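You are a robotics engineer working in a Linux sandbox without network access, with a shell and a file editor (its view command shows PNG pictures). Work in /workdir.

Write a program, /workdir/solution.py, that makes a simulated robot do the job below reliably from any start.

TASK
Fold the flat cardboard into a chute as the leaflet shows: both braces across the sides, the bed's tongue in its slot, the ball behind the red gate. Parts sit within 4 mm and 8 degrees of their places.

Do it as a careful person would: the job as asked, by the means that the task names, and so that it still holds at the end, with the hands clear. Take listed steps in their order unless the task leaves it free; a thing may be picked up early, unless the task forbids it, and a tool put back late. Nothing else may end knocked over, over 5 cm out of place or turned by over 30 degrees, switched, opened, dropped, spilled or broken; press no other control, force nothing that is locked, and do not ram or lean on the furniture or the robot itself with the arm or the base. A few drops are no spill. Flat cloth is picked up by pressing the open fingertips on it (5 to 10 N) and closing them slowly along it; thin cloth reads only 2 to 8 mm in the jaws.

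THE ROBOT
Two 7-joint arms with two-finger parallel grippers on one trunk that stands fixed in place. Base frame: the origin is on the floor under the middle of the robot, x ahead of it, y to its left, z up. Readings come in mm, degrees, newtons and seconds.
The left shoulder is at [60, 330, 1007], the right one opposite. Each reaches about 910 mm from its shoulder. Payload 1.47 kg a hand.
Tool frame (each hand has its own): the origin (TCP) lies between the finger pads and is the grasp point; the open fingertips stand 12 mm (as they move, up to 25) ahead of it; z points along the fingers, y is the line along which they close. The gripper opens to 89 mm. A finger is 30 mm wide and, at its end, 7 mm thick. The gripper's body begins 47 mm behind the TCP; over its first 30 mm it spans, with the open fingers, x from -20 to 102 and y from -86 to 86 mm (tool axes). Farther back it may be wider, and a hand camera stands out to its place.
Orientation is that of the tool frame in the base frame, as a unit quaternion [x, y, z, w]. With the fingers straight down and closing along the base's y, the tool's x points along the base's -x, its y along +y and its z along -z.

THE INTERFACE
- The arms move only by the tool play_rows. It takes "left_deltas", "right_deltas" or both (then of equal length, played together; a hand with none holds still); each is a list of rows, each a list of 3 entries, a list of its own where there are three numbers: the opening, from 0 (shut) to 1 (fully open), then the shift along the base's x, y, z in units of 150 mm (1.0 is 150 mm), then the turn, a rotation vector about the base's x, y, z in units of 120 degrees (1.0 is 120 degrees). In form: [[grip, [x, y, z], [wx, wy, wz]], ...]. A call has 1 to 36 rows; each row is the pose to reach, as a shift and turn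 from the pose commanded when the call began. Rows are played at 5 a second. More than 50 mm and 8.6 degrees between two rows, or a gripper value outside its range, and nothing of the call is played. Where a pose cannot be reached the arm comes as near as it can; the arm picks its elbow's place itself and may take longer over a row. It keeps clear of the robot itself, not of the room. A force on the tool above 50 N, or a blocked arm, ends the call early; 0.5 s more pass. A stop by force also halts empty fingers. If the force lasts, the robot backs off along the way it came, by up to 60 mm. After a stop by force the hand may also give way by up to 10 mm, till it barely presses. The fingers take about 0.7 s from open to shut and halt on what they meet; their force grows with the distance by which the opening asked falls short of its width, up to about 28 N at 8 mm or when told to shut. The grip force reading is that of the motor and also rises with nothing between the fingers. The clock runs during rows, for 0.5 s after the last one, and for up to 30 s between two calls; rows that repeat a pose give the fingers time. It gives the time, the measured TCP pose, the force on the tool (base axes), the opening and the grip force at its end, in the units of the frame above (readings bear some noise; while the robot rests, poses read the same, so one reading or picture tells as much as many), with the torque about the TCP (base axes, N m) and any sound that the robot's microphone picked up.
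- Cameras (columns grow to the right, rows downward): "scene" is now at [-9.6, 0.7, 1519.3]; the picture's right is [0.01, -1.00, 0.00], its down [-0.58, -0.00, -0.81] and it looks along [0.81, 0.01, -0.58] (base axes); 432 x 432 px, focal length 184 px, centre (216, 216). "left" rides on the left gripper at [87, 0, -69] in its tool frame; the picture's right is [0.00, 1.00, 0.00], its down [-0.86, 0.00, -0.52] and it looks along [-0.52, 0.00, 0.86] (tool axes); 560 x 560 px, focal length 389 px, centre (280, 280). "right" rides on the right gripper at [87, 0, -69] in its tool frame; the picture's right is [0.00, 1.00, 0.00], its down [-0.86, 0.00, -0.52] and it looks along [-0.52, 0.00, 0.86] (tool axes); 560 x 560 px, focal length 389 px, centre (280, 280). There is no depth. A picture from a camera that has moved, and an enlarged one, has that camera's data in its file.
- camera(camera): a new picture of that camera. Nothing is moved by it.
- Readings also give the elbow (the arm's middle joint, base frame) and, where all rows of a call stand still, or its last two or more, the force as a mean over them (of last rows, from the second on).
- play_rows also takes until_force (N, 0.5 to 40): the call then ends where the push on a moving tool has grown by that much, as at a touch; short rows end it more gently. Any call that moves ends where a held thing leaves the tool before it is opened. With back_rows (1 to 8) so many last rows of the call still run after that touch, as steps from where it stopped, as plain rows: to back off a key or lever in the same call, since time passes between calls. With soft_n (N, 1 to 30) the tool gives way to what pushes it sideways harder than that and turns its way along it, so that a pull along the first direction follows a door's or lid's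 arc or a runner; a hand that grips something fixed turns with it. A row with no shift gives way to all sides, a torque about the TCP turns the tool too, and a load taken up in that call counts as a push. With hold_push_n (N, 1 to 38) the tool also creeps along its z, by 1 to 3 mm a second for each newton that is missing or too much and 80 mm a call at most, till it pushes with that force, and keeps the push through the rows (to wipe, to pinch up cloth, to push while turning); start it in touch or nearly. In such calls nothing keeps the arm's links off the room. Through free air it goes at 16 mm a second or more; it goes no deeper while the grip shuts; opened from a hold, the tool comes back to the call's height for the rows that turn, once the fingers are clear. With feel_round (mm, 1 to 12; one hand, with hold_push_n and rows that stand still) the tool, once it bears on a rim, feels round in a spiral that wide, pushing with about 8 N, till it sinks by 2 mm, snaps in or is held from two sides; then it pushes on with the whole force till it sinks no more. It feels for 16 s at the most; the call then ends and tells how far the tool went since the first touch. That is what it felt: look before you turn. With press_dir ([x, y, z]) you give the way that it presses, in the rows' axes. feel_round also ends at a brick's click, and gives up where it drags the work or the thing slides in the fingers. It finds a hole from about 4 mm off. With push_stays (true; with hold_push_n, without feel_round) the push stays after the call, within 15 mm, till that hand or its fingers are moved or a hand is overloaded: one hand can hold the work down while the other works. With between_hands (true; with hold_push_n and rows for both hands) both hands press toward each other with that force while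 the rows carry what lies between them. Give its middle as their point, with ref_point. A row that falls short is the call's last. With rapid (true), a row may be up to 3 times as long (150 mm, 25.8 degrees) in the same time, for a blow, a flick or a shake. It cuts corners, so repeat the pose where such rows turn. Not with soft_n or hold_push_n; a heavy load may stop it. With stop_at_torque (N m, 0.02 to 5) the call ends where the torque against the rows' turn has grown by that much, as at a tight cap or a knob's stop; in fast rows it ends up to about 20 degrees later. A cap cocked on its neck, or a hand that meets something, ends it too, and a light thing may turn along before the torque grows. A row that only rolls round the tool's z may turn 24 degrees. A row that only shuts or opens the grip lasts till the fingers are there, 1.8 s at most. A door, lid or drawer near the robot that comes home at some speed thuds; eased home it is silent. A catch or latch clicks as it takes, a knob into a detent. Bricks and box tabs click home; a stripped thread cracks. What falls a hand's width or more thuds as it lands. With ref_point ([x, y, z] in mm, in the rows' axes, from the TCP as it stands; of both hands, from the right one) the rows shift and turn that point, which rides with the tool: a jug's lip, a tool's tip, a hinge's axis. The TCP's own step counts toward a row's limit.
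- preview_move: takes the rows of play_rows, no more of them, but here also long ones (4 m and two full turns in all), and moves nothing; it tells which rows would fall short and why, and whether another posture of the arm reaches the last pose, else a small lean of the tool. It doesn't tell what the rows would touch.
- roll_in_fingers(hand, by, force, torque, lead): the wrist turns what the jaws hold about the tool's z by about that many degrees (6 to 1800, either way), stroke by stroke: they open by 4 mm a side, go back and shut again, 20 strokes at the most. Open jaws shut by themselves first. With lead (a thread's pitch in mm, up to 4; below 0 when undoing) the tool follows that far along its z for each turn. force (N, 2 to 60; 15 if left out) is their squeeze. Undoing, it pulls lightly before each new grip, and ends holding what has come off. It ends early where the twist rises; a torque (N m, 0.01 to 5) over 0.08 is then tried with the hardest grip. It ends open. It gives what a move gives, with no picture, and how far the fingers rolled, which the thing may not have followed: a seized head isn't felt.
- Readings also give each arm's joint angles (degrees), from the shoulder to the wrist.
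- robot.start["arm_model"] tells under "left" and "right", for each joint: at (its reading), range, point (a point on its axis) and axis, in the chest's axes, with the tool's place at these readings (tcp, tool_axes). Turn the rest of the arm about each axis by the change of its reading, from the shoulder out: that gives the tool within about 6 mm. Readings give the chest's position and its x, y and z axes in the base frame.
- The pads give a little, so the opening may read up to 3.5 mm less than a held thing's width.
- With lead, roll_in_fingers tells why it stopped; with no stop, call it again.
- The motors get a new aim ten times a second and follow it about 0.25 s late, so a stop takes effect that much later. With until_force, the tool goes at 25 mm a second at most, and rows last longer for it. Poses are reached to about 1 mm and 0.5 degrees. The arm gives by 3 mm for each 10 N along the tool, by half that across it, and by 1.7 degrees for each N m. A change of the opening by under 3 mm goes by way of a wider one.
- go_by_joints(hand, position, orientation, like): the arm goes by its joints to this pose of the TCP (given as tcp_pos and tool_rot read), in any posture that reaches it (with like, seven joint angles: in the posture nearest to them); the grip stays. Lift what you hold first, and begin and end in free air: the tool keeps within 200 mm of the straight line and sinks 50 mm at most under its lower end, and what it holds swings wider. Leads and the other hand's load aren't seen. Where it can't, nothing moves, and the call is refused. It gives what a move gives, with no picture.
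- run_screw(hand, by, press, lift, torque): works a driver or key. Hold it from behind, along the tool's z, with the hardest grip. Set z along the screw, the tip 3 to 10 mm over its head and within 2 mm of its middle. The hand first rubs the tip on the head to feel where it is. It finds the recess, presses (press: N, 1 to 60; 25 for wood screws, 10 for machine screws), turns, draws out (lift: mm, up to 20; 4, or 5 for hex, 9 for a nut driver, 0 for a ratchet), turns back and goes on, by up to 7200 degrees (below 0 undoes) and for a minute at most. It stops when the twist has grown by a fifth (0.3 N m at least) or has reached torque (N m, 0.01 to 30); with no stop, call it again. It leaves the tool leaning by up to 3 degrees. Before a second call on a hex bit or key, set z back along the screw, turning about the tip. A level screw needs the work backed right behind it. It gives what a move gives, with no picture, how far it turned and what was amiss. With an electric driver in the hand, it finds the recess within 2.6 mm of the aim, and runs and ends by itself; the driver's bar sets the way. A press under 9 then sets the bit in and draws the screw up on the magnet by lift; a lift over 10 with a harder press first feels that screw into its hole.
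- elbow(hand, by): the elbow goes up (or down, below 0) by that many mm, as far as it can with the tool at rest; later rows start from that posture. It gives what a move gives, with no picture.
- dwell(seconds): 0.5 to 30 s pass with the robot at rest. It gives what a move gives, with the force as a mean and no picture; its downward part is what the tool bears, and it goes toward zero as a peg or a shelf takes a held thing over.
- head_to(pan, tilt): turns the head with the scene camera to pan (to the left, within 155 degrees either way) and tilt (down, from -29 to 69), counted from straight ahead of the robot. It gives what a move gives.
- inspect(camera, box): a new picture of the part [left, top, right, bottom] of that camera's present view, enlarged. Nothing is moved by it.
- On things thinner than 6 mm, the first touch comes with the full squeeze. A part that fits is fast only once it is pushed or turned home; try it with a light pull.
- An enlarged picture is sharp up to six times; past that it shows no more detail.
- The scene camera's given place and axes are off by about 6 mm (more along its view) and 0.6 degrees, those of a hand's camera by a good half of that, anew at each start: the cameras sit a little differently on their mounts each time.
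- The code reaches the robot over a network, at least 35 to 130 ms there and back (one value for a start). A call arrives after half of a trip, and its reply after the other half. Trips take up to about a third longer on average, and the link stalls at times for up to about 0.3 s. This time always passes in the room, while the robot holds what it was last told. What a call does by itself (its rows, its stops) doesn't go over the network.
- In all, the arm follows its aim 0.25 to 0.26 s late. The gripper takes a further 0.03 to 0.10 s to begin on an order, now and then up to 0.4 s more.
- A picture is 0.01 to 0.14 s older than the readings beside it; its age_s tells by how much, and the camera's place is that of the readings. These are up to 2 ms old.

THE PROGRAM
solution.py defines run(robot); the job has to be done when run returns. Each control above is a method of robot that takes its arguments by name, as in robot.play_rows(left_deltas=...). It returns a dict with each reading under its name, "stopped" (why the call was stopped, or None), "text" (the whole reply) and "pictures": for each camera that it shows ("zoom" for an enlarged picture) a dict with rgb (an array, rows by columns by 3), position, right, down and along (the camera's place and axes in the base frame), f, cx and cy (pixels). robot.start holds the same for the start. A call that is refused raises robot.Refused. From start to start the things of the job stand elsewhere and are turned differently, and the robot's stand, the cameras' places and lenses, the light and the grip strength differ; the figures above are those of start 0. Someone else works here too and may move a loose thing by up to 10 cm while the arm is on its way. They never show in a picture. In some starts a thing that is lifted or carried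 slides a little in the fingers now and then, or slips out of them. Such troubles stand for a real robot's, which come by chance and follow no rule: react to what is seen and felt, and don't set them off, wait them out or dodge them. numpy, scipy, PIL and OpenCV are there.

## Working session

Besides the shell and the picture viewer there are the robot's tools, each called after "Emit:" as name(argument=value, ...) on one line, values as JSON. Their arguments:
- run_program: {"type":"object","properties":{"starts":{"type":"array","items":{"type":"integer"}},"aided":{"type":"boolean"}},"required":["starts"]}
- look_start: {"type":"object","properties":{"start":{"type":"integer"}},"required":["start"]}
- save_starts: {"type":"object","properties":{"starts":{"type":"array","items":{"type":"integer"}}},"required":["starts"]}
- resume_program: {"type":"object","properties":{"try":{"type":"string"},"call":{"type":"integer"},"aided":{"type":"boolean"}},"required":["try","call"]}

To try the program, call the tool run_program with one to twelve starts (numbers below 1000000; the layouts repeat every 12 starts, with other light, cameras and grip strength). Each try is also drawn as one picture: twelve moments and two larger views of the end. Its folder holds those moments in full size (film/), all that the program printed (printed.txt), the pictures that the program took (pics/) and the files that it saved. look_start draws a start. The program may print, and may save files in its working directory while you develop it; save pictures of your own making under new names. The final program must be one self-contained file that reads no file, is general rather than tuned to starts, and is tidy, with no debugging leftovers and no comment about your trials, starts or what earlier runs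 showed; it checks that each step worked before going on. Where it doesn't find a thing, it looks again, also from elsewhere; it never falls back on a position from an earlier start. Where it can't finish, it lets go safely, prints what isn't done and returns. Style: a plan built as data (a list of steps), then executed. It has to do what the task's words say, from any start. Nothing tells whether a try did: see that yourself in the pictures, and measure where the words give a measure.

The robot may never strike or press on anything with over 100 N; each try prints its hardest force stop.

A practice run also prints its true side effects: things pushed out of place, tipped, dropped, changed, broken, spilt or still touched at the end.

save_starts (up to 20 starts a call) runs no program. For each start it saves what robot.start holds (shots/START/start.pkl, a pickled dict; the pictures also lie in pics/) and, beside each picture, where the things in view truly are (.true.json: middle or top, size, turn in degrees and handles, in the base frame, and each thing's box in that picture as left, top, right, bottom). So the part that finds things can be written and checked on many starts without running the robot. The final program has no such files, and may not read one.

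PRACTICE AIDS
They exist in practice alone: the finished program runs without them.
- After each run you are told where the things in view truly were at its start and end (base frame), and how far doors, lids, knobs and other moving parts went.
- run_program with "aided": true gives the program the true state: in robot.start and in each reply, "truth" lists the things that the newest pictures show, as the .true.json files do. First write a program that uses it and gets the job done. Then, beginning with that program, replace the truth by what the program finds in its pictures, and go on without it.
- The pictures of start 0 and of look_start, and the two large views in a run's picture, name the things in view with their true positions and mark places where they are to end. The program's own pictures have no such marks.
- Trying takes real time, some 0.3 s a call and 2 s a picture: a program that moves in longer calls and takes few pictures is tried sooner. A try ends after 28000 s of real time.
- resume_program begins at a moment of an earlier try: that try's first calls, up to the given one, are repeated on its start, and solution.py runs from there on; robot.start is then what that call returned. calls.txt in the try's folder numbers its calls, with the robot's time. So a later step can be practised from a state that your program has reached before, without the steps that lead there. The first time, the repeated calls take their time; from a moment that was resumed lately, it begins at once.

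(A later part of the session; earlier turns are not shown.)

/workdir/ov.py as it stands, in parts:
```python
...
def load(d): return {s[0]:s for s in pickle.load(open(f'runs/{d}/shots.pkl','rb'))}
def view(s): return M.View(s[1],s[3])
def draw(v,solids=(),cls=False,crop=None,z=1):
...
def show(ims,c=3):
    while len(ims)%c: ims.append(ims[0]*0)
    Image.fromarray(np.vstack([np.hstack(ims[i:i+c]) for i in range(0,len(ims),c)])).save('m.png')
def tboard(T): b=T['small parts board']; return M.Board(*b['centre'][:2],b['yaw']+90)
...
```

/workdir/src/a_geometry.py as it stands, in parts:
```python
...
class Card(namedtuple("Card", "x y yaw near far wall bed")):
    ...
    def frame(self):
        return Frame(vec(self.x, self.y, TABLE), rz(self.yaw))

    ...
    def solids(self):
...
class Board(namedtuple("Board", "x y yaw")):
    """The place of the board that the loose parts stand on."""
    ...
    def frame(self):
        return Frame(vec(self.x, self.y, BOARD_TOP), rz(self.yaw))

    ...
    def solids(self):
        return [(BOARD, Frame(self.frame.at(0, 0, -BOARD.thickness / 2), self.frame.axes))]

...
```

```bash
cd /workdir; cat src/c_arm.py src/d_eye.py
```

```text
# -------------------------------------------------------------------------------------- arms

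OPEN = 88.7
HALF_FINGER = 15.0
LEAST_ELBOW_BEND = 25
PINCH_MARGIN = 12
CAMERA_PLACE, CAMERA_AHEAD, CAMERA_DOWN = vec(87, 0, -69), vec(-0.516, 0, 0.857), vec(-0.857, 0, -0.516)


class Setback(Exception):
    """A move or a look did not go as planned."""


def finger_reach(opening):
    """How far the fingertips stand ahead of the TCP."""
    return float(np.interp(opening, [0, 20, 45, 66, 78, OPEN], [24.4, 24.8, 23.0, 19.8, 16.8, 12.5]))


def hand_axes(facing, lean=0):
    """Fingers down with the camera's side toward the heading facing, then leaning that way."""
    return rz(facing) @ ry(-lean) @ np.diag([1.0, -1.0, -1.0])


def clearance(points, opening):
    """How far the gripper keeps from points, given in its axes from between the fingertips; below 0 it hits them."""
    x, y, back = points[:, 0], abs(points[:, 1]), -points[:, 2]
    fingers = np.max([abs(x) - HALF_FINGER, opening / 2 - y, y - opening / 2 - 7 - 0.5 * back, 4.5 - back], 0)
    body = np.max([-20 - x, x - 102, y - np.where(x < 35, 86, 45), 60 - back], 0)
    return min(fingers.min(), body.min())


class Link:
    """The robot, with its latest readings."""

    def __init__(self, robot):
        self.robot = robot
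        self.readings = dict(robot.start)

    def call(self, control, **arguments):
        try:
            reply = getattr(self.robot, control)(**arguments)
        except self.robot.Refused as refusal:
            raise Setback(f"{control} was refused: {refusal}") from None
        self.readings.update(reply)
        return reply

    def wait(self, seconds):
        self.call("dwell", seconds=seconds)


class Arm:
    """One arm, and the pose and opening that it was last told to take."""

    def __init__(self, link, name):
        self.link, self.name = link, name
        self.model = link.readings["arm_model"][name]
        self.chest = vec(*link.readings["chest position"])
        self.shoulder = self.chest + self.model["point"][0]
        self.opening = min(self.width, OPEN)
        self.heard_click = self.pressing = False
        self.adopt_readings()

    @property
    def width(self):
        return self.link.readings[self.name + "_width"]

    @property
    def measured(self):
        return vec(*self.link.readings[self.name + "_tcp_pos"])

    def adopt_readings(self):
        self.position = self.measured
        self.axes = Rotation.from_quat(self.link.readings[self.name + "_tool_rot"]).as_matrix()

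    def settle(self):
        self.link.wait(1)
        self.adopt_readings()

    def bearing(self, point):
        return heading(point - self.shoulder)

    def forward(self, joints):
        origin, axes = self.chest, np.eye(3)
        for angle, at, point, axis in zip(joints, self.model["at"], self.model["point"], self.model["axis"]):
            step = turn(axis, angle - at)
            origin, axes = origin + axes @ (point - step @ point), axes @ step
        return origin + axes @ self.model["tcp"], axes @ np.transpose(self.model["tool_axes"])

    def posture(self, position, axes):
        """Joint angles for the pose with the elbow up and the wrist untwisted, or None if out of reach."""
        def misses(joints):
            at, turned = self.forward(joints)
            return np.concatenate([at - position, 300 * (turned - axes).ravel(), (0.04, 0.015) * joints[[2, 4]]])

        low, high = np.transpose(self.model["range"]) + [[3], [-3]]
        low[3] = LEAST_ELBOW_BEND
        base = self.bearing(position) * np.sign(self.model["axis"][0][2])
        tries = []
        for wrist in (60, -30):
            seed = min((vec(base, 10, 0, 110, 0, wrist, roll) for roll in (-120, -40, 40, 120)),
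                       key=lambda joints: np.linalg.norm(misses(joints)[3:]))
            tries.append(least_squares(misses, seed, bounds=(low, high), max_nfev=40))
        best = min(tries, key=lambda found: found.cost)
        return best.x if np.linalg.norm(best.fun[:-2]) < 1.5 else None

    def reaches(self, position, axes):
        return self.posture(position, axes) is not None

    def travel(self, position, axes, like=None):
        """Goes through free air to the pose: by the joints, or else in a straight line."""
        like = self.posture(position, axes) if like is None else like
        if like is None:
            raise Setback(f"the {self.name} hand can't reach {position.round()}")
        try:
            reply = self.link.call("go_by_joints", hand=self.name, position=position.tolist(), like=list(map(float, like)),
                                   orientation=Rotation.from_matrix(axes).as_quat().tolist())
        except Setback:
            self.move(position, axes)
            return
        self.position, self.axes = position, axes
        if reply["stopped"]:
            self.adopt_readings()
            raise Setback(reply["stopped"])

    def play(self, poses, **options):
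        """Plays (position, axes, opening) poses as rows. True if a touch that was asked for ended them."""
        for first in range(0, len(poses), 36):
            batch = poses[first:first + 36]
            rows = [[float(np.clip(opening / OPEN, 0, 1)), ((position - self.position) / 150).tolist(),
                     (rotation_vector(axes @ self.axes.T) / 120).tolist()] for position, axes, opening in batch]
            reply = self.link.call("play_rows", **{self.name + "_deltas": rows}, **options)
            self.position, self.axes, self.opening = batch[-1]
            self.heard_click |= "heard: click" in reply["text"]
            yielding = self.pressing or "hold_push_n" in options
            self.pressing = "hold_push_n" in options
            short = "out of reach" in reply["text"] or not yielding and math.dist(self.measured, self.position) > 15
            if reply["stopped"] or short or yielding:
                self.adopt_readings()
            if "as much as was asked" in (reply["stopped"] or ""):
                return True
            if reply["stopped"] or short:
                raise Setback(reply["stopped"] or f"the {self.name} hand fell short")
        return False

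    def move(self, position=None, axes=None, opening=None, step=40, rest=0, **options):
        """Goes straight to the pose in rows of at most step mm, then stands still for rest rows."""
        shift = np.zeros(3) if position is None else position - self.position
        swing = np.zeros(3) if axes is None else rotation_vector(axes @ self.axes.T)
        change = 0 if opening is None else opening - self.opening
        count = max(1, math.ceil(np.linalg.norm(shift) / step), math.ceil(np.linalg.norm(swing) / min(8, step / 5 + 1)))
        poses = [(self.position + shift * share, turn_by(swing * share) @ self.axes, self.opening + change * share)
                 for share in np.arange(1, count + 1) / count]
        try:
            return self.play(poses + poses[-1:] * rest, **options)
        except Setback as setback:
            # The hand that only steadies the card may lose touch with it, which does no harm.
            if "held thing left" not in str(setback) or f"({self.name} hand)" in str(setback):
                raise
            return self.move(*poses[-1], step, rest, **options)

    def shift(self, offset, **options):
        return self.move(self.position + offset, **options)

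    def touch(self, position, force, step=4):
        """Goes slowly toward the position. True if it met something on the way."""
        return self.move(position, step=step, until_force=force)

    def grip(self, opening):
        self.move(opening=opening, rest=3)

    def pinch(self, tips, axes, width, margin=PINCH_MARGIN):
        """Sets the fingertips down at tips to both sides of something flat, and closes them along the surface."""
        down, wide = axes[:, 2], min(width + margin, OPEN)
        self.move(tips - down * (finger_reach(wide) + 8), axes, opening=wide, step=25, rest=1)
        self.touch(tips - down * (finger_reach(wide) - 5), 3)
        self.shift(down * (finger_reach(wide) - finger_reach(width + 1) + 0.3), opening=width + 4, rest=1)
        self.grip(width - 4)
        if self.width < width - 3.5:
            self.grip(wide)
            raise Setback(f"the {self.name} hand's pinch missed")

    def rise_to(self, height):
        """Goes straight up, or also inward where the arm's reach calls for it."""
        if self.position[2] < height:
            goal = vec(*self.position[:2], height)
            inward = (self.shoulder - goal) * (0.1, 0.1, 0)
            self.move(goal if self.reaches(goal, self.axes) else goal + inward, step=12)


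# ------------------------------------------------------------------------ keeping things in sight

# Spots on the table to look down on when a thing is searched for, the nearest first.
SURVEY = [vec(x, y, TABLE) for x, y in ((640, 200), (640, -100), (640, 450), (800, 100), (620, -300))]
BALL_HEIGHT = TABLE + BALL_RADIUS + 5    # between lying on the table and on the board


class Scene:
    """What is known of the things on the table, kept up to date with the left hand's camera."""

    def __init__(self, link, arm):
        self.link, self.arm = link, arm
        self.mount = np.zeros(7)
        self.card = self.board = self.ball = None
        self.standing = list(PLATES)
        self.fitted = []
        self.latched = False
        self.first_views = []

    def snap(self):
        self.link.wait(0.5)
        return View(self.link.call("camera", camera="left")["pictures"]["left"], self.mount)

    def view(self, point, distance, facing, lean):
        """A picture of the point, leaning the hand further where the arm's reach calls for it."""
        for more in (0, 12, 24, 36):
            axes = hand_axes(facing, lean + more)
            position = point - axes @ (CAMERA_PLACE + distance * (CAMERA_AHEAD - 0.2 * CAMERA_DOWN))
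            like = self.arm.posture(position, axes)
            if like is not None:
                self.arm.travel(position, axes, like)
                return self.snap()
        raise Setback(f"there is no view of {point.round()}")

    def view_from_robot(self, point, distance, swing=0, lean=31):
        return self.view(point, distance, self.arm.bearing(point) + swing, lean)

    def chute_solids(self, values):
        card = Card(*values)
        return card.solids() + [(plate.shape, card.seat(plate)) for plate in self.fitted]

    def board_solids(self, without=None):
        """The holders and the plates that stand in them."""
        if self.board is None:
            return []
        return self.board.holders() + [(p.shape, self.board.stand(p)) for p in self.standing if p is not without]

    def search_table(self, thing, model, guesses, spread, colour, near=None):
        """Finds a large thing anywhere on the table; guesses hold its values after x and y."""
        spots = SURVEY if near is None else sorted(SURVEY, key=lambda spot: np.linalg.norm(spot - near))
        for spot in spots:
            view = self.view_from_robot(spot, 480)
            for point, _ in view.blobs(view.classes == colour, TABLE, 8000)[:2]:
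                starts = []
                for guess in guesses:
                    start = vec(*point[:2], *guess)
                    for middle, _ in view.blobs(view.silhouette(model(start)), TABLE, 0)[:1]:
                        start[:2] += (point - middle)[:2]
                    starts.append(start)
                found = fit(model, starts, spread, [view], LOOKS[colour])
                if found.good:
                    return found.values, view
        raise Setback(f"the {thing} is not to be found")

    def find_flat_card(self):
        """Finds the card, and from several views of it, how the camera sits on its mount."""
        def flat(values):
            return Card(*values[:3], 0, 0, 0, 0).solids()

        def flat_through_mount(values):
            for view in views:
                view.remount(values[3:])
            return flat(values)

        place, first = self.search_table("cardboard", flat, [(yaw,) for yaw in range(-150, -29, 30)], (20, 20, 12), BROWN)
        middle = Card(*place, 0, 0, 0, 0).frame.at(-30, 0, 0)
        views = [first] + [self.view(middle, 320, facing, lean) for facing, lean in ((-60, 10), (0, 25), (90, 0))]
        found = refine(flat_through_mount, (*place, *self.mount), (20, 20, 5, 4, 4, 4, 0.5, 0.5, 0.5, 0.2),
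                       views, LOOKS[BROWN], reaches=(12, 8, 4, 3, 3))
        if not found.good:
            raise Setback("the views of the cardboard don't agree")
        flat_through_mount(found.values)
        self.card, self.mount, self.first_views = Card(*found.values[:3], 0, 0, 0, 0), found.values[3:], views

    def is_table(self, points):
        """Whether the first views showed the table, or the card on it, at all these points."""
        return np.any([np.isin(view.colour_at(points), (GREEN, BROWN)) for view in self.first_views], axis=0).all()

    def find_board(self):
        """Updates the board's place, and gives a view of it that shows the plates' faces."""
        def model(values):
            return Board(*values).solids()

        for lost in (self.board is None, True):
            if lost:
                near = self.card.frame.at(300, 0, 0)
                place, _ = self.search_table("parts board", model, [(-30,), (0,), (30,)], (20, 20, 12), BLUE, near)
                self.board = Board(*place)
            view = self.view(self.board.frame.origin, 320, self.board.yaw - 65, 52)
            found = fit(model, [self.board], (15, 15, 6), [view], LOOKS[BLUE])
            if found.good:
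                self.board = Board(*found.values)
                return view
        raise Setback("the parts board can't be made out")

    def board_rise(self, held, likely):
        """How far the board is off the table, seen from where the hand is."""
        def model(values):
            return [(shape, Frame(frame.origin + UP * values[3], frame.axes)) for shape, frame in Board(*values[:3]).solids()]

        found = fit(model, [(*self.board, 0), (*self.board, likely)], (3, 3, 1, 4), [self.snap()], LOOKS[BLUE], held)
        return found.values[3] if found.good else 0

    def fit_card(self, views, guesses, spread, known=()):
        found = fit(self.chute_solids, guesses, spread, views, LOOKS[BROWN], self.board_solids() + list(known))
        return Card(*found.values) if found.good else None

    def observe_card(self, expected=None, strip=False, known=()):
        """Measures the card, which is as it was last seen or else as expected; searches if it is neither."""
        guesses = [self.card] + ([expected] if expected else [])
        sides, strip_folds = 3 if self.fitted else 10, 0.5 if self.latched else 9
        spread = (10, 10, 4, sides, sides, strip_folds, strip_folds)
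        for searched in (False, True):
            frame, facing = guesses[-1].frame, guesses[-1].yaw + 90
            views = [self.view(frame.at(-40, 0, 20), 340, facing + 70, 0),
                     self.view(frame.at(-250, 0, 60), 460, facing, 20) if strip else
                     self.view(frame.at(-50, 0, 20), 340, facing, 15)]
            card = self.fit_card(views, guesses, spread, known)
            if card:
                self.card = card
                return card
            if not searched:
                shapes = [(guess.yaw + swing, *guess[3:]) for guess in guesses for swing in (-25, 0, 25)]
                wide = 2 * vec(*spread)
                guesses = [Card(*self.search_table("cardboard", self.chute_solids, shapes, wide, BROWN, frame.origin)[0])]
        raise Setback("the cardboard's folds can't be made out")

    def confirm_card(self, known=(), tolerance=12):
        """Checks from where the hand is that the card lies where it did, and corrects its place."""
        found = self.fit_card([self.snap()], [self.card], (tolerance / 3, tolerance / 3, 1, 1, 1, 1, 1), known)
        if not found or math.dist(found[:2], self.card[:2]) > tolerance:
            raise Setback("the cardboard has moved")
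        self.card = self.card._replace(x=found.x, y=found.y, yaw=found.yaw)
        return self.card

    def surroundings(self, plate):
        return self.chute_solids(self.card) + self.board_solids(without=plate)

    def obstacles(self, plate):
        """Points on all that stands around the plate."""
        points = [frame.origin + shape.points @ frame.axes.T[:2] + frame.axes[:, 2] * shape.thickness * depth
                  for shape, frame in self.surroundings(plate) + self.board.solids() for depth in (-0.5, 0, 0.5)]
        if self.ball is not None:
            points += [self.ball + BALL.points @ spanned(rz(a)[:, 0], UP).T[:2] for a in range(0, 180, 20)]
        return np.vstack(points)

    def confirm_plate(self, plate, frame, views):
        """Checks from where the hand is that the plate stands where it did, and corrects its frame."""
        found = fit_plate(plate, [frame], (2, 2, 0.5, 1, 1, 1), views + [self.snap()], self.surroundings(plate), False)
        if not found:
            raise Setback(f"the {plate.name} has moved")
        return found

    def find_plate(self, plate, last_seen):
        """The plate's frame, and the views that show it: in its holder, or wherever it has come to lie."""
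        views = [self.find_board()]
        known = self.surroundings(plate)
        frame = fit_plate(plate, [self.board.stand(plate)], (8, 3, 2, 2, 3, 2), views, known)
        if frame:
            return frame, views
        self.ball = fit_ball(views[0], BALL_HEIGHT)
        last_seen = self.board.frame.origin if last_seen is None else last_seen
        area = cv2.contourArea(np.float32(plate.shape.corners))
        spots = [self.board.frame.origin, self.card.frame.origin] + SURVEY
        for spot in sorted(spots, key=lambda s: np.linalg.norm(s - last_seen))[:5]:
            view = self.view_from_robot(spot, 440)
            unexplained = (view.evidence(LOOKS[BROWN], known) > 0) & (view.classes == plate.colour)
            patches = [point for point, size in view.blobs(unexplained, BOARD_TOP, area / 8) if size < 1.6 * area]
            for point in sorted(patches, key=lambda p: np.linalg.norm(p - last_seen))[:3]:
                if np.linalg.norm(point - last_seen) > 400:
                    continue
                views = [self.view_from_robot(point, 280, swing, lean) for swing, lean in ((-35, 45), (15, 20))]
                poses = [rz(a) for a in range(0, 360, 45)] + [spanned(rz(a)[:, 0], UP) for a in range(0, 180, 45)]
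                guesses = [Frame(point + UP * axes[2, 1] * plate.height / 3 - axes[:, 1] * plate.height / 2, axes)
                           for axes in poses]
                frame = fit_plate(plate, guesses, (10, 10, 7, 14, 14, 20), views, known)
                if frame:
                    return frame, views
        raise Setback(f"the {plate.name} is not to be found")

    def find_ball(self):
        ball = fit_ball(self.find_board(), BALL_HEIGHT)
        for spot in sorted(SURVEY, key=lambda s: np.linalg.norm(s - self.board.frame.origin)):
            if ball is None:
                ball = fit_ball(self.view_from_robot(spot, 480), BALL_HEIGHT)
        if ball is None:
            raise Setback("the ball is not to be found")
        return ball
```

```bash
cd /workdir; sed -n 1,330p src/e_job.py
```

```text
# ----------------------------------------------------------------------------------- the job

# The hands' stations: place, axes, and for the right one a posture that keeps its elbow in from the wall.
LEFT_PARKED = vec(480, 380, 1100), hand_axes(0, 15)
RIGHT_TUCKED = vec(450, -200, 1080), hand_axes(150), (15, -12, 0, 112, 0, 80, -132)
RIGHT_PARKED = vec(335, -290, 1080), hand_axes(150), (-10, -38, 16, 132, 9, 86, -146)
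RIGHT_READY = vec(500, -20, 980), hand_axes(90, 45), (23, 10, 0, 115, 57, 51, -104)

CREASE_X, WORK_X = 610, 550     # the card is creased at most so far ahead, and built up so far ahead
WORK_GAP = 320                  # and so far to the left of the board
PRESS_DOWN = [0, 0, -1]


def wing_pose(plate, frame, lean, rise=0):
    """The left hand's pose that holds the near wing of a plate in this frame, raised by so much."""
    along, up, normal = frame.axes.T
    axes = np.column_stack([along, -normal, up]) @ hand_axes(0, lean)
    return frame.at(*plate.wing, 0) + UP * rise - axes @ vec(HALF_FINGER, 0, finger_reach(0)), axes


def edge_grasps(plate, frame, obstacles):
    """Ways to pinch a lying plate by its top and bottom edges as (tips, axes, width), the clearest first."""
    along = frame.axes[:, 0]
    closing = unit(np.cross(UP, along))
    rim = frame.origin + plate.shape.points @ frame.axes.T[:2]
    rated = []
    for offset, sign, lean in itertools.product((0, 10, -10, 20, -20, 32, -32), (1, -1), (0, 12, -12, 24, -24)):
        between = rim[abs(plate.shape.points[:, 0] - offset) < HALF_FINGER - 2]
        across = between @ closing
        level = spanned(sign * along, -sign * closing)
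        tips = frame.at(offset, 0, 0)
        tips = tips + closing * ((across.max() + across.min()) / 2 - tips @ closing)
        tips = tips + level[:, 2] * (np.max((between - tips) @ level[:, 2]) + 1.5)
        axes = level @ ry(lean)
        tips = tips + axes[:, 0] * HALF_FINGER * np.sign(lean) * 0.5 - level[:, 2] * HALF_FINGER * sin(abs(lean)) * 1.5
        width = np.ptp(across) + 2
        room = min(clearance(Frame(tips, axes).local(obstacles), width + PINCH_MARGIN), 3)
        rated.append((room - abs(offset) / 25 - abs(lean) / 10, (tips, axes, width)))
    return [grasp for score, grasp in sorted(rated, key=lambda item: -item[0]) if score > -6]


class Job:
    def __init__(self, robot):
        self.link = Link(robot)
        self.left, self.right = Arm(self.link, "left"), Arm(self.link, "right")
        self.scene = Scene(self.link, self.left)
        self.right_station = None
        self.right_grips = None     # "floor" or "sides" while the right hand steadies the card
        self.held = None            # the plate or ball in the left hand
        self.lean = 0               # of the left hand against the plate that it holds
        self.expected = None        # the card as the last action should have left it
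        self.last_held_at = None
        self.crease_place = self.work_place = None

    # ---- the right hand steadies the card

    def park_right(self):
        self.release_card()
        if self.right_station is None:
            self.right.travel(*RIGHT_TUCKED)
        if self.right_station is not RIGHT_PARKED:
            self.right.travel(*RIGHT_PARKED)
            self.right_station = RIGHT_PARKED

    def bring_right(self):
        if self.right_station is not RIGHT_READY:
            self.right_station = RIGHT_READY
            self.right.travel(*RIGHT_READY)

    def hold_floor(self, u, v=0):
        """Presses the card's floor onto the table with the shut fingers."""
        card, right = self.scene.card, self.right
        axes = hand_axes(card.yaw + 180, 45)
        spot = card.frame.at(u, v, 0) - axes @ vec(2 - HALF_FINGER, 0, finger_reach(0))
        self.bring_right()
        right.move(spot + UP * 90, axes, opening=0)
        self.right_grips = "floor"
        right.move(spot + UP * 12, rest=1)
        if not right.touch(spot - UP * 6, 5):
            raise Setback("the right hand found nothing to hold down")
        right.move(rest=4, hold_push_n=28, press_dir=PRESS_DOWN, push_stays=True)

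    def at_low_end(self, u, z, opening=OPEN):
        """The right hand's pose with a finger to each side of the chute."""
        card = self.scene.card
        axes = hand_axes(card.yaw + 180, 45)
        return card.frame.at(u, 0, z) - axes @ vec(HALF_FINGER, 0, finger_reach(opening)), axes, opening

    def squeeze_sides(self, width):
        """Holds both sides upright from the chute's low end."""
        right = self.right
        self.bring_right()
        right.move(*self.at_low_end(150, 110))
        self.right_grips = "sides"
        right.move(*self.at_low_end(135, 28), rest=1)
        right.move(*self.at_low_end(101, 23), step=6)
        right.play([self.at_low_end(101, 23, w) for w in [*np.linspace(85, width, 8), width, width]])

    def release_card(self):
        right, grips = self.right, self.right_grips
        self.right_grips = None
        if grips == "floor":
            right.shift(UP * 34, step=7)
            right.settle()
            right.shift(self.scene.card.frame.axes @ vec(150, 0, 70))
        elif grips == "sides":
            right.move(*self.at_low_end(101, 23), rest=2)
            right.move(*self.at_low_end(140, 30), step=8)
            right.move(*self.at_low_end(195, 115))

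    # ---- finding the work

    def survey(self):
        scene = self.scene
        self.left.travel(*LEFT_PARKED)
        self.park_right()
        scene.find_flat_card()
        scene.find_board()
        y = max(scene.card.y, scene.board.y + WORK_GAP)
        for x in range(WORK_X, CREASE_X, 5):
            if scene.is_table(vec(*[(x - HALF_FLOOR - 8, y + along, TABLE) for along in range(-130, 131, 26)])):
                break
        self.work_place = Card(x, y, -90, 0, 0, 0, 0)
        self.crease_place = self.work_place._replace(x=float(np.clip(scene.card.x, x, CREASE_X)))

    def has_surveyed(self):
        return self.work_place is not None

    def observe(self, strip=False):
        expected, self.expected = self.expected, None
        return self.scene.observe_card(expected, strip, self.held_solids())

    def slide_card(self):
        """Slides the flat card under the fingertips to where both hands reach it well."""
        left, card, goal = self.left, self.scene.card, self.crease_place

        def pose(place, z):
            return place.frame.at(-85, 0, z + finger_reach(55)), hand_axes(place.yaw + 90)

        left.travel(*pose(card, 150))
        card = self.scene.confirm_card()
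        left.move(*pose(card, 12), opening=55, rest=1)
        left.touch(pose(card, -5)[0], 3)
        left.move(rest=2, hold_push_n=8, press_dir=PRESS_DOWN)
        self.expected = Card(*goal[:3], *card[3:])
        position, axes = pose(goal, 0)
        left.move(vec(*position[:2], left.position[2]), axes, step=8, hold_push_n=8, press_dir=PRESS_DOWN)
        left.shift(UP * 30, step=6)
        left.shift(UP * 100)

    def card_is_placed(self):
        card = self.observe()
        return math.dist(card[:2], self.crease_place[:2]) < 20 and abs(card.yaw - self.crease_place.yaw) < 9

    # ---- folding the sides

    def crease_wall(self):
        """Pinches the long strip by its edges and bends it up, so that the back wall stays off the table."""
        left, card = self.left, self.scene.card
        left.travel(card.frame.at(-350, 0, 190), hand_axes(card.yaw + 180))
        self.hold_floor(75)
        card = self.scene.confirm_card()
        axes = hand_axes(card.yaw + 180, card.wall)
        hinge = card.frame.at(-HALF_LENGTH, 0, 1.5)
        left.pinch(card.frame.at(-HALF_LENGTH - 220 * cos(card.wall), 0, 220 * sin(card.wall)), axes, STRIP_WIDTH, 20)
        bends = [turn(card.frame.axes[:, 1], a) for a in np.linspace(0, 75 - card.wall, 20)[1:]]
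        self.expected = card._replace(wall=23)
        left.play([(hinge + bend @ (left.position - hinge), bend @ axes, left.opening) for bend in bends])
        self.link.wait(8)
        left.grip(75)
        left.shift(UP * 60)
        left.move(card.frame.at(-200, 0, 300), axes)
        self.release_card()

    def wall_is_creased(self):
        return self.observe(strip=True).wall > 15

    def rock(self, frame, side, angle):
        """Tips the held card over one side's fold, which creases it against the table."""
        left = self.left
        hinge, start = frame.at(0, side * HALF_FLOOR, 1.5), (left.position, left.axes, left.opening)
        poses = []
        for a in np.linspace(0, angle, angle // 6 + 2)[1:]:
            tip = turn(frame.axes[:, 0], -side * a)
            poses.append((hinge + tip @ (left.position - hinge) + UP * min(3, a / 10), tip @ left.axes, left.opening))
        left.play(poses + poses[-1:] * 10 + poses[-2::-1] + [start])

    def crease_sides(self):
        """Takes the card by its back wall, rocks it over each side's fold and draws it to the work place."""
        left, card = self.left, self.scene.card

        def grasp(height):
            axes = hand_axes(card.yaw + 180, card.wall)
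            spot = card.frame.at(-HALF_LENGTH - 58 * cos(card.wall), 0, 1.5 + 58 * sin(card.wall))
            return spot - axes[:, 2] * height, axes

        self.park_right()
        left.travel(*grasp(130))
        card = self.scene.confirm_card()
        left.move(*grasp(9), opening=75, step=20, rest=1)
        left.grip(30)
        if not 44 < left.width < 56:
            raise Setback("the fingers missed the back wall")
        self.expected = card._replace(near=max(card.near, 19))
        if card.near < 13:
            self.rock(card.frame, NEAR, 50)
        goal = self.work_place.frame
        swing = goal.axes @ card.frame.axes.T
        self.expected = Card(*self.work_place[:3], self.expected.near, max(card.far, 17), card.wall, card.bed)
        left.move(goal.origin + swing @ (left.position - card.frame.origin) + UP, swing @ left.axes, step=12)
        left.shift(-UP)
        if card.far < 13:
            self.rock(goal, FAR, 43)
        left.grip(75)
        left.shift(left.axes[:, 2] * -100)

    def sides_are_creased(self):
        card = self.observe()
        return min(card.near, card.far) >= 13 and math.dist(card[:2], self.work_place[:2]) < 25

    def fold_side(self, side):
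        """Pushes a side up by its edge and well past upright, since it springs back."""
        left = self.left
        self.hold_floor(80, -side * 12)
        card = self.scene.confirm_card()
        u, first = -30, card.side(side)
        radius = side_height(u - 6)
        axes = hand_axes(card.yaw + 90 - side * 10)

        def place(out, z):
            return card.frame.at(u, side * (HALF_FLOOR + HALF_FINGER + out), z + finger_reach(0))

        def height(angle):
            return 3 + 0.85 * radius * (sin(angle) - sin(min(first, 18)))

        left.move(place(radius * cos(first) + 8, 170), axes, opening=0)
        left.move(place(radius * cos(first) + 8, min(height(first), 58)))
        self.expected = card._replace(**{"near" if side == NEAR else "far": 68})
        if first < 58:
            left.move(place(radius * cos(first) + 1, height(first)))
            left.play([(place(radius * cos(a) - 1 - 5 * (a - first) / (60 - first), height(a)), axes, 0)
                       for a in np.linspace(first, 60, 19)[1:]])
        left.move(place(0, 58), step=8)
        left.touch(place(-45, 58), 2.5, step=8)
        self.link.wait(20)
        left.move(place(35, 70), step=15)
        left.move(place(50, 180), step=20)
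        self.release_card()

    def side_is_folded(self, side):
        return self.observe().side(side) > 61

    # ---- taking up a brace or the gate

    def held_solids(self):
        if self.held not in PLATES:
            return []
        position, axes = wing_pose(self.held, Frame(np.zeros(3), np.eye(3)), self.lean)
        swing = self.left.axes @ axes.T
        return [(self.held.shape, Frame(self.left.position - swing @ position, swing))]

    def hand_is_empty(self):
        return self.left.width < (2 * BALL_RADIUS - 6 if self.held is BALL else 1.5)

    def check_hold(self):
        if self.hand_is_empty():
            raise Setback("the left hand is empty")
        self.last_held_at = self.left.position

    def grip_wing(self, plate, frame, views):
        """Takes hold of an upright plate by its near wing."""
        left = self.left
        if frame.axes[0, 0] < 0:
            frame = Frame(frame.origin, frame.axes * (-1, 1, -1))
        above = plate.height - plate.wing[1] + 45
        for self.lean in range(plate.lean, 49, 2):
            if all(left.reaches(*wing_pose(plate, frame, self.lean, rise)) for rise in (above, 0)):
                break
        left.travel(*wing_pose(plate, frame, self.lean, above))
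        left.move(opening=26)
        frame = self.scene.confirm_plate(plate, frame, views)
        along, _, normal = frame.axes.T
        if abs(normal[2]) < sin(6):
            # A plate that is held askew, or leaning away from the board's middle, jams in its holder.
            inward = np.sign(normal @ (self.scene.board.frame.origin - frame.origin))
            normal = unit(normal * (1, 1, 0) - UP * sin(0.5) * inward)
            along = unit(along - normal * (along @ normal))
            up = np.cross(normal, along)
            frame = Frame(frame.at(0, plate.wing[1], 0) - up * plate.wing[1], spanned(along, up))
        left.move(*wing_pose(plate, frame, self.lean), step=15, rest=1)
        left.grip(0)
        self.held = plate
        self.check_hold()

    def lift_from_holder(self):
        left = self.left
        left.shift(UP * 16, step=4)
        left.shift(UP * 14)
        if self.scene.board_rise(self.held_solids(), 30) > 10:
            left.shift(UP * -30, step=4)
            left.grip(26)
            raise Setback("the part sticks in its holder")
        left.shift(UP * 50, step=20)

    @property
    def clear_spot(self):
        """The free strip of table between the chute and the board."""
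        card, board = self.scene.card, self.scene.board
        return vec(max(card.x, self.work_place.x + 20), (card.y - HALF_LENGTH + board.y + 85) / 2, TABLE)

    def lay_out(self, plate, frame):
        """Picks a fallen plate up by its edges and lays it flat on the clear spot."""
        grasps = edge_grasps(plate, frame, self.scene.obstacles(plate))
        for arm, (tips, axes, width) in itertools.product((self.left, self.right), grasps[:12]):
            if all(arm.reaches(tips - axes[:, 2] * back, axes) for back in (110, 20)):
                break
        else:
            raise Setback(f"the {plate.name} lies where it can't be pinched")
        if arm is self.right:
            self.left.travel(*LEFT_PARKED)
            self.bring_right()
        arm.travel(tips - axes[:, 2] * 110, axes)
        arm.pinch(tips, axes, width)
        arm.shift(axes[:, 2] * -90, step=10)
        lean = np.degrees(np.arcsin(axes[2, 0]))
        facing = 0 if axes[0, 0] > -0.3 else 180
        arm.travel(self.clear_spot + UP * 150, hand_axes(facing, lean))
        self.last_held_at = self.clear_spot
```

```bash
cd /workdir; sed -n 331,640p src/e_job.py
```

```text
        arm.move(self.clear_spot + UP * 60)
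        arm.touch(self.clear_spot + UP * 10, 3)
        arm.grip(min(width + 16, OPEN))
        arm.shift(UP * 160)
        self.park_right()

    def hand_over(self, plate, frame):
        """The right hand pinches the flat plate by its edges and holds it upright for the left."""
        right = self.right
        axes = hand_axes(heading(frame.axes[:, 1]) - 90)
        offset = 6
        tips = frame.at(0, plate.height / 2, 0) * (1, 1, 0) + UP * TABLE + axes[:, 0] * offset
        self.left.travel(*LEFT_PARKED)
        self.bring_right()
        right.travel(tips - axes[:, 2] * 150, axes)
        right.pinch(tips, axes, plate.height)
        right.shift(UP * 150, step=15)
        tips = self.clear_spot + UP * 200
        axes = turn((1, 0, 0), 80) @ hand_axes(0)
        right.travel(tips - axes[:, 2] * finger_reach(right.width), axes)
        upright = spanned(axes[:, 0], -axes[:, 1])
        self.grip_wing(plate, Frame(tips - upright @ vec(offset, plate.height / 2, -1.5), upright), [])
        right.grip(min(plate.height + 16, OPEN))
        right.shift(axes[:, 2] * -80, step=20)
        self.park_right()

    def fetch(self, plate):
        self.park_right()
        for _ in range(3):
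            frame, views = self.scene.find_plate(plate, self.last_held_at)
            middle = frame.at(0, plate.height / 2, 0)
            if frame.axes[2, 1] > cos(40):
                self.grip_wing(plate, frame, views)
                return self.lift_from_holder()
            if abs(frame.axes[2, 2]) > cos(7) and math.dist(middle, self.clear_spot) < 45:
                return self.hand_over(plate, frame)
            self.lay_out(plate, frame)
        raise Setback(f"the {plate.name} can't be taken up")

    # ---- fitting a brace or the gate

    def fit_in(self, plate):
        """Fetches a plate and slides it down into the sides' slits."""
        left, scene = self.left, self.scene

        def over_slits(rise, along=0, across=0):
            seat = scene.card.seat(plate)
            return wing_pose(plate, Frame(seat.at(along, 0, across), seat.axes), self.lean, rise)

        if self.held is not plate:
            self.fetch(plate)
        self.check_hold()
        left.move(*over_slits(max(plate.drop + 45, 140 - plate.seat)), step=25)
        if not scene.fitted:
            scene.confirm_card(self.held_solids())
            self.squeeze_sides(58)
            scene.card = scene.card._replace(near=90, far=90)
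        left.move(*over_slits(plate.drop + 45))
        scene.confirm_card(self.held_solids())
        for along, across in ((0, 0), (0, 3), (0, -3), (5, 0), (-5, 0)):
            self.check_hold()
            seated, _ = over_slits(0, along, across)
            left.move(*over_slits(plate.drop + 22, along, across), rest=1)
            left.touch(seated, 6, step=5)
            if left.position[2] - seated[2] < 24:
                break
            left.move(*over_slits(plate.drop + 22, along, across), step=10)
        else:
            raise Setback(f"the {plate.name} doesn't go into its slits")
        self.held = None
        left.grip(20)
        left.shift(left.axes[:, 2] * -40)
        left.shift(UP * 150)
        self.park_right()

    def is_home(self, plate):
        """Presses the plate home, and feels whether its top edge is where it should be."""
        left, scene = self.left, self.scene
        if self.held is plate:
            self.observe()
            return False
        scene.fitted.append(plate)
        try:
            card = self.observe()
        finally:
            scene.fitted.remove(plate)
        top = card.seat(plate).at(0, plate.height + finger_reach(0), 0)
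        above = card.frame.at(plate.slit, 0, 240)
        left.travel(above, hand_axes(card.yaw + 90))
        left.move(opening=0)
        left.move(top + UP * (plate.drop + 15), rest=1)
        left.touch(top - UP * 8, 4)
        home = abs(left.measured[2] - top[2]) < 3.5 and min(card.near, card.far) > 83
        left.move(above)
        if home:
            scene.fitted.append(plate)
            scene.standing.remove(plate)
            self.last_held_at = None
        return home

    # ---- the bed

    def lay_bed(self):
        """Pushes the strip up by its end and over, so that it folds into the back wall and the bed."""
        left = self.left
        self.hold_floor(75)
        card = self.observe(strip=True)
        axes = hand_axes(card.yaw + 180)

        def place(u, z):
            return card.frame.at(u - HALF_FINGER, 0, z + finger_reach(0))

        def sweep(centre, angles, radii, drop=0):
            left.play([(place(centre[0] - r * cos(a), centre[1] + r * sin(a) - drop), axes, 6)
                       for a, r in zip(angles, radii)])

        slope = card.wall + card.bed
        end = WALL_LENGTH * vec(cos(card.wall), sin(card.wall)) + BED_LENGTH * vec(cos(slope), sin(slope))
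        first, length = heading(end), np.linalg.norm(end)
        self.expected = card._replace(wall=71, bed=60)
        left.travel(place(-HALF_LENGTH - end[0] - 15, end[1] + 70), axes)
        left.move(place(-HALF_LENGTH - end[0] - 15, end[1] - 30), opening=6)
        if first < 112:
            angles = np.linspace(first, 112, 36)
            sweep((-HALF_LENGTH, 0), angles, length - np.interp(angles, (24, 60, 90), (1, 13, 23)), drop=30)
        wall_top = (-100, 81)
        sweep(wall_top, np.linspace(112, 140, 16), np.linspace(200, 150, 16))
        self.release_card()
        sweep(wall_top, np.linspace(140, 190, 20), [150] * 20)
        left.touch(left.position - UP * 40, 3)
        self.scene.card = card._replace(wall=112, bed=85)
        self.scene.confirm_card(tolerance=25)
        self.latch_tongue(-1, [25] + [4] * 7, 11)

    def latch_tongue(self, way, strokes, beyond):
        """Draws the bed along under the fingers till its tongue clicks into the slot, and a little beyond."""
        left, along = self.left, self.scene.card.frame.axes[:, 0]

        def draw(distance, force):
            left.shift(along * way * distance, step=2.5, hold_push_n=force, press_dir=PRESS_DOWN)

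        self.squeeze_sides(56)
        left.heard_click = False
        for stroke in strokes:
            if not left.heard_click:
                draw(stroke, 4)
        draw(beyond, 5)
        self.scene.card = self.scene.card._replace(wall=90, bed=109)
        left.shift(UP * 30, step=5)
        left.shift(UP * 150)
        self.park_right()

    def tongue_looks_home(self):
        card = self.scene.card
        return -3.3 < card.wall - 90 < 5 and abs(card.wall + card.bed - 199) < 7

    def bed_is_latched(self):
        self.observe()
        self.scene.latched |= self.tongue_looks_home()
        return self.tongue_looks_home()

    def reseat_tongue(self):
        """Presses the bed down and latches it again, should its tongue have come out."""
        left, card = self.left, self.scene.card
        if not self.tongue_looks_home():
            left.travel(card.frame.at(40, 0, 220), hand_axes(card.yaw + 180))
            left.move(card.frame.at(40, 0, 90), opening=6)
            left.touch(card.frame.at(40, 0, 40), 3)
            self.latch_tongue(1 if card.wall < 90 else -1, [3] * 8, 5)

    # ---- the ball

    def fetch_ball(self):
        left = self.left
        self.park_right()
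        ball = self.scene.find_ball()
        for lean in (25, 35, 45):
            axes = hand_axes(left.bearing(ball), lean)
            if left.reaches(ball, axes):
                break
        left.travel(ball - axes[:, 2] * 110, axes)
        left.move(opening=72)
        ball = fit_ball(self.scene.snap(), ball[2])
        if ball is None:
            raise Setback("the ball has moved")
        left.move(ball - axes[:, 2] * 60)
        left.move(ball - axes[:, 2] * 6, step=15, rest=1)
        left.grip(30)
        self.held = BALL
        self.check_hold()
        left.shift(axes[:, 2] * -20 + UP * 100, step=20)

    def place_ball(self):
        """Sets the ball down lightly on the bed behind the gate; a push would unlatch the tongue."""
        left, card = self.left, self.scene.card
        if self.held is not BALL:
            self.fetch_ball()
        self.check_hold()
        left.move(card.frame.at(-96, 0, 220), hand_axes(card.yaw + 90), step=25)
        frame = self.scene.confirm_card().frame
        self.check_hold()
        left.move(frame.at(-96, 0, 130), step=20, rest=1)
        left.touch(frame.at(-96, 0, 110), 2, step=1.5)
        self.held = None
        left.grip(50)
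        left.shift(UP * 60, step=10)
        left.shift(UP * 100)

    def ball_is_behind_gate(self):
        card = self.observe()
        ball = None if self.held is BALL else fit_ball(self.scene.snap(), TABLE + 93)
        if ball is None:
            return False
        u, v, _ = card.frame.local(ball)
        return -110 < u < GATE.slit and abs(v) < 15

    # ---- after a setback

    def back_off(self):
        """Lets go of the card and takes both hands up, keeping hold of a loose part."""
        left = self.left
        left.adopt_readings()
        if self.held is not None and (self.hand_is_empty() or left.opening > left.width):
            self.held = None
        if self.held is None and left.width > 1.5:
            left.grip(min(left.width + 20, OPEN))
        for arm in (left,) if self.right_grips else (left, self.right):
            arm.adopt_readings()
            arm.rise_to(TABLE + 220)
        self.park_right()

    def put_down(self):
        """Sets what the left hand holds on the table beside the chute."""
        if self.held is not None:
            left = self.left
            left.move(self.clear_spot + UP * 220)
            left.touch(self.clear_spot, 3, step=8)
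            self.held = None
            left.grip(OPEN)
            left.shift(UP * 150)


Step = namedtuple("Step", "name action check arguments", defaults=[()])

PLAN = [
    Step("find the cardboard and the parts", Job.survey, Job.has_surveyed),
    Step("slide the cardboard within reach", Job.slide_card, Job.card_is_placed),
    Step("crease the back wall's fold", Job.crease_wall, Job.wall_is_creased),
    Step("crease the sides' folds", Job.crease_sides, Job.sides_are_creased),
    Step("fold up the near side", Job.fold_side, Job.side_is_folded, (NEAR,)),
    Step("fold up the far side", Job.fold_side, Job.side_is_folded, (FAR,)),
    Step("fit the tall brace", Job.fit_in, Job.is_home, (TALL_BRACE,)),
    Step("fit the low brace", Job.fit_in, Job.is_home, (LOW_BRACE,)),
    Step("fold the bed over and latch its tongue", Job.lay_bed, Job.bed_is_latched),
    Step("fit the red gate", Job.fit_in, Job.is_home, (GATE,)),
    Step("set the ball behind the gate", Job.place_ball, Job.ball_is_behind_gate),
    Step("see that the tongue is still in its slot", Job.reseat_tongue, Job.bed_is_latched),
]
ATTEMPTS = 6


def carry_out(job, step):
    """Does a step till its check passes. False if it never does."""
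    upset = False
    for _ in range(ATTEMPTS):
        try:
            if upset:
                job.back_off()
                if step.check(job, *step.arguments):
                    return True
            step.action(job, *step.arguments)
            if step.check(job, *step.arguments):
                return True
            upset = False
            print(f"{step.name}: the check failed")
        except Setback as setback:
            upset = True
            print(f"{step.name}: {setback}")
    return False


def run(robot):
    job = Job(robot)
    for number, step in enumerate(PLAN):
        if not carry_out(job, step):
            for let_go in (job.back_off, job.put_down):
                try:
                    let_go()
                except Setback as setback:
                    print(f"letting go: {setback}")
            print("Not done: " + "; ".join(left_over.name for left_over in PLAN[number:]))
            return
    print("The chute is built and the ball is behind its gate.")
```

```bash
cd /workdir; cat ov.py sh.py br.sh last.sh x1.py; ls runs | tail -20
```

```text
import sys,pickle,numpy as np,cv2,main as M
from PIL import Image
np.set_printoptions(precision=1,suppress=True,linewidth=200)
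PAL=np.uint8([[0,0,0],[60,160,90],[50,60,200],[170,120,70],[230,30,30],[255,160,0]])
def load(d): return {s[0]:s for s in pickle.load(open(f'runs/{d}/shots.pkl','rb'))}
def view(s): return M.View(s[1],s[3])
def draw(v,solids=(),cls=False,crop=None,z=1):
    im=(PAL[v.classes] if cls else np.uint8(v.rgb)).copy()
    if crop is not None:
        c=v.project(np.array(crop[0],float)); h=crop[1]; x0,y0=np.clip(c-h,0,560-2*h).astype(int); im=im[y0:y0+2*h,x0:x0+2*h]
    else: x0=y0=0; h=280
    z=420/(2*h); im=cv2.resize(im,(420,420),interpolation=cv2.INTER_LINEAR)
    for sh,fr in solids:
        for f in sh.faces:
            p=(v.project(fr.origin+f@fr.axes.T)-(x0,y0)+.5)*z-.5; cv2.polylines(im,[np.int32(p*16)],True,(0,255,255),1,cv2.LINE_AA,4)
    return im
def show(ims,c=3):
    while len(ims)%c: ims.append(ims[0]*0)
    Image.fromarray(np.vstack([np.hstack(ims[i:i+c]) for i in range(0,len(ims),c)])).save('m.png')
def tboard(T): b=T['small parts board']; return M.Board(*b['centre'][:2],b['yaw']+90)
def tcard(T):
    k=T['fold-up chute']; g=lambda n:T.get('fold-up chute '+n,{}).get('now',0)
    return M.Card(*k['centre'][:2],k['yaw'],g('near side'),g('far side'),g('back wall'),g('long bed'))
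import sys,pickle,numpy as np
from PIL import Image,ImageDraw
d=sys.argv[1]; ns=list(map(int,sys.argv[2:])); S=pickle.load(open(f'runs/{d}/shots.pkl','rb'))
if not ns: print([s[0] for s in S]); sys.exit()
S=[s for s in S if s[0] in ns]; c=min(3,len(S)); w=420
im=Image.new('RGB',(c*w,-(-len(S)//c)*w))
for i,s in enumerate(S):
    p=Image.fromarray(np.uint8(s[1]['rgb'])).resize((w,w)); ImageDraw.Draw(p).text((4,4),str(s[0]),fill='yellow'); im.paste(p,(i%c*w,i//c*w))
    print(s[0],np.round(s[1]['position']),{k:(v['centre'],v.get('yaw')) for k,v in s[2].items() if k in('small parts board','fold-up chute','orange ball','red gate')})
im.save('m.png')
#!/bin/bash
# brief logs of a run number: only troubles
for d in $(ls -d /workdir/runs/$1_start* | sort -V); do echo "--- $(basename $d)"; grep -v "^==" $d/log.txt | grep -E "BAD|FORCE|STOP|REFUSED|^[a-zA-Z]|failed|thud|Error|reach" | sed -e 's/\.0\([] ,]\)/\1/g' -e 's/  */ /g' | cut -c1-${2:-150} | uniq | head -${3:-14}; done
#!/bin/bash
d=$(ls -d /workdir/runs/* | sort -V | tail -${1:-1} | head -1); echo $d; cat $d/log.txt $d/printed.txt 2>/dev/null | sed -e 's/; the commanded pose.*//' -e 's/\.0\([],]\)/\1/g' -e 's/  */ /g' | cut -c1-${2:-180}
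from dev import *
def run(robot):
    job=resume(robot,'049_start10',187,7); L=job.left
    try:
        play=M.Arm.play
        def pl(s,poses,**k):
            r=play(s,poses,**k); look(job,s.name+str(len(poses))+str(list(k)[:1]),'right' if job.right_grips!='floor' else 'left'); return r
        M.Arm.play=pl
        job.lay_bed()
    finally: finish()
051_start10
052_start10
053_start0
053_start1
053_start10
053_start11
053_start2
053_start3
053_start4
053_start5
053_start6
053_start7
053_start8
053_start9
054_start0
054_start11
054_start18
054_start19
054_start8
054_start9
```

```bash
cd /workdir; cat > t1.py <<'E'
from ov import *
S=load('054_start8'); ims=[]
for n in (199,205):
    s=S[n]; v=view(s); b=tboard(s[2])
    model=lambda x:M.Board(*x).solids()
    f=M.fit(model,[b],(15,15,6),[v],M.LOOKS[M.BLUE]); print(b,f)
    ims+= [draw(v,model(f.values),crop=(b.frame.origin,200)),draw(v,model(f.values),True,crop=(b.frame.origin,200))]
show(ims,2)
E
python t1.py; ./br.sh 054 150 12
```

```text
Board(x=554.0, y=-81.0, yaw=-3.0) Fit(values=array([553.4, -83.5,  -2.9]), support=np.float64(0.5319148936170213), count=50)
Board(x=554.0, y=-81.0, yaw=-3.0) Fit(values=array([553.4, -83.6,  -2.9]), support=np.float64(0.5376344086021505), count=50)
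--- 054_start0
 STOP #145 stopped in row 11 (left hand): the held thing left the tool; the commanded pose is now the measured one
 ! #145 heard: thud
 #145 play failed left miss [78.1 -235.9 -34.9] F [0.2, 1.2, 1.4] joints [24.1, 6, -4.6, 124.8, -12.6, 28.9, 28.1]
fit the tall brace: stopped in row 11 (left hand): the held thing left the tool; the commanded pose is now the measured one
 #160 find_board [650 -31.5 -2.1] s0.53 n50 BAD
 #166 fit_plate [724.4 -63.7 771.7 -3.7 10.6 -7.1 0] tall brace err [54.4 -161.7 30.7] s0.12 n11 BAD
 STOP #182 stopped (left hand): the held thing left the tool; the commanded pose is now the measured one
fit the tall brace: stopped (left hand): the held thing left the tool; the commanded pose is now the measured one
 #198 find_board [650.1 -31.4 -2.2] s0.54 n51 BAD
 #204 fit_plate [729 -59.5 774.2 -11.7 3.8 -11.2 0] tall brace err [59 -157.5 33.2] s0.09 n8 BAD
 #227 fit_plate [721.7 -60.5 775 -6 2.5 -3.1 0] tall brace err [151.7 -170.5 34] s0.10 n10 BAD
 REFUSED go_by_joints was refused: it found no way there; nothing moved
--- 054_start8
slide the cardboard within reach: the check failed
 #199 find_board [553.4 -83.5 -2.9] s0.53 n50 BAD
 #205 find_board [553.4 -83.7 -2.9] s0.54 n50 BAD
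fit the low brace: the parts board can't be made out
 #220 find_board [553.5 -83.6 -3] s0.54 n50 BAD
 #226 find_board [553.2 -83.6 -2.9] s0.53 n50 BAD
fit the low brace: the parts board can't be made out
 #241 find_board [553.1 -83.7 -2.9] s0.53 n50 BAD
 #247 find_board [553.5 -83.8 -2.9] s0.53 n50 BAD
fit the low brace: the parts board can't be made out
 #262 find_board [553.5 -83.7 -2.9] s0.53 n50 BAD
 #268 find_board [553.3 -83.5 -3] s0.53 n50 BAD
--- 054_start9
 STOP #145 stopped in row 8 (left hand): the held thing left the tool; the commanded pose is now the measured one
 #145 play failed left miss [101.8 -312.1 -42.4] F [1.1, 0.4, 0.1] joints [55.4, 30.3, -13.7, 99.1, -57.9, 32.7, 96.3]
fit the tall brace: stopped in row 8 (left hand): the held thing left the tool; the commanded pose is now the measured one
 #160 fit_plate [716.7 -216.5 773.2 -4.2 -0.8 -1.1 0] tall brace err [26.7 -46.5 2.2] s0.10 n10 BAD
fit the tall brace: the left hand's pinch missed
 #191 fit_plate [698.7 -207.8 762.5 -2.2 -1.9 -7.9 0] tall brace err [7.7 -29.8 -5.5] s0.01 n1 BAD
fit the tall brace: the left hand's pinch missed
 #222 fit_plate [690.6 -207.5 770 -2.6 -1.2 -16.1 0] tall brace err [-1.4 -27.5 2] s0.09 n7 BAD
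fit the tall brace: the right hand's pinch missed
 #255 fit_plate [690.9 -211.6 764.3 -3.3 -1.7 -7.5 0] tall brace err [-5.1 -30.6 -3.7] s0.06 n5 BAD
 STOP #272 stopped in row 5 (right hand): the held thing left the tool; the commanded pose is now the measured one
 #272 play failed right miss [0.3 0.5 -59.6] F [0.1, 0.1, 1.4] joints [13.2, 39.7, 0.2, 88.9, -0.2, 51.2, 5.1]
--- 054_start11
fit the tall brace: the tall brace doesn't go into its slits
 #261 find_board [673.1 -88.4 -7.7] s0.53 n50 BAD
 #267 find_board [673.1 -88.2 -7.7] s0.54 n50 BAD
fit the low brace: the parts board can't be made out
 #282 find_board [672.9 -88.2 -7.7] s0.54 n50 BAD
 #288 find_board [673.1 -88.4 -7.7] s0.54 n50 BAD
fit the low brace: the parts board can't be made out
 #303 find_board [673 -88.2 -7.7] s0.53 n50 BAD
 #309 find_board [673.2 -88.2 -7.6] s0.54 n51 BAD
fit the low brace: the parts board can't be made out
 #401 find_board [673.1 -86.8 -7.4] s0.52 n49 BAD
 #407 find_board [672.9 -86.8 -7.4] s0.54 n51 BAD
--- 054_start18
 #178 find_board [662.3 -95.5 -11.4] s0.53 n50 BAD
 #184 find_board [662.3 -95.2 -11.4] s0.54 n50 BAD
fit the low brace: the parts board can't be made out
 #199 find_board [661.9 -95.2 -11.4] s0.54 n50 BAD
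 #205 find_board [662 -95.4 -11.4] s0.54 n50 BAD
fit the low brace: the parts board can't be made out
 #220 find_board [662.2 -95.5 -11.4] s0.54 n50 BAD
 #226 find_board [661.9 -95.6 -11.4] s0.54 n50 BAD
fit the low brace: the parts board can't be made out
 #241 find_board [662 -95.5 -11.4] s0.54 n50 BAD
 #247 find_board [662.1 -95.3 -11.4] s0.54 n50 BAD
fit the low brace: the parts board can't be made out
--- 054_start19
The chute is built and the ball is behind its gate.
```

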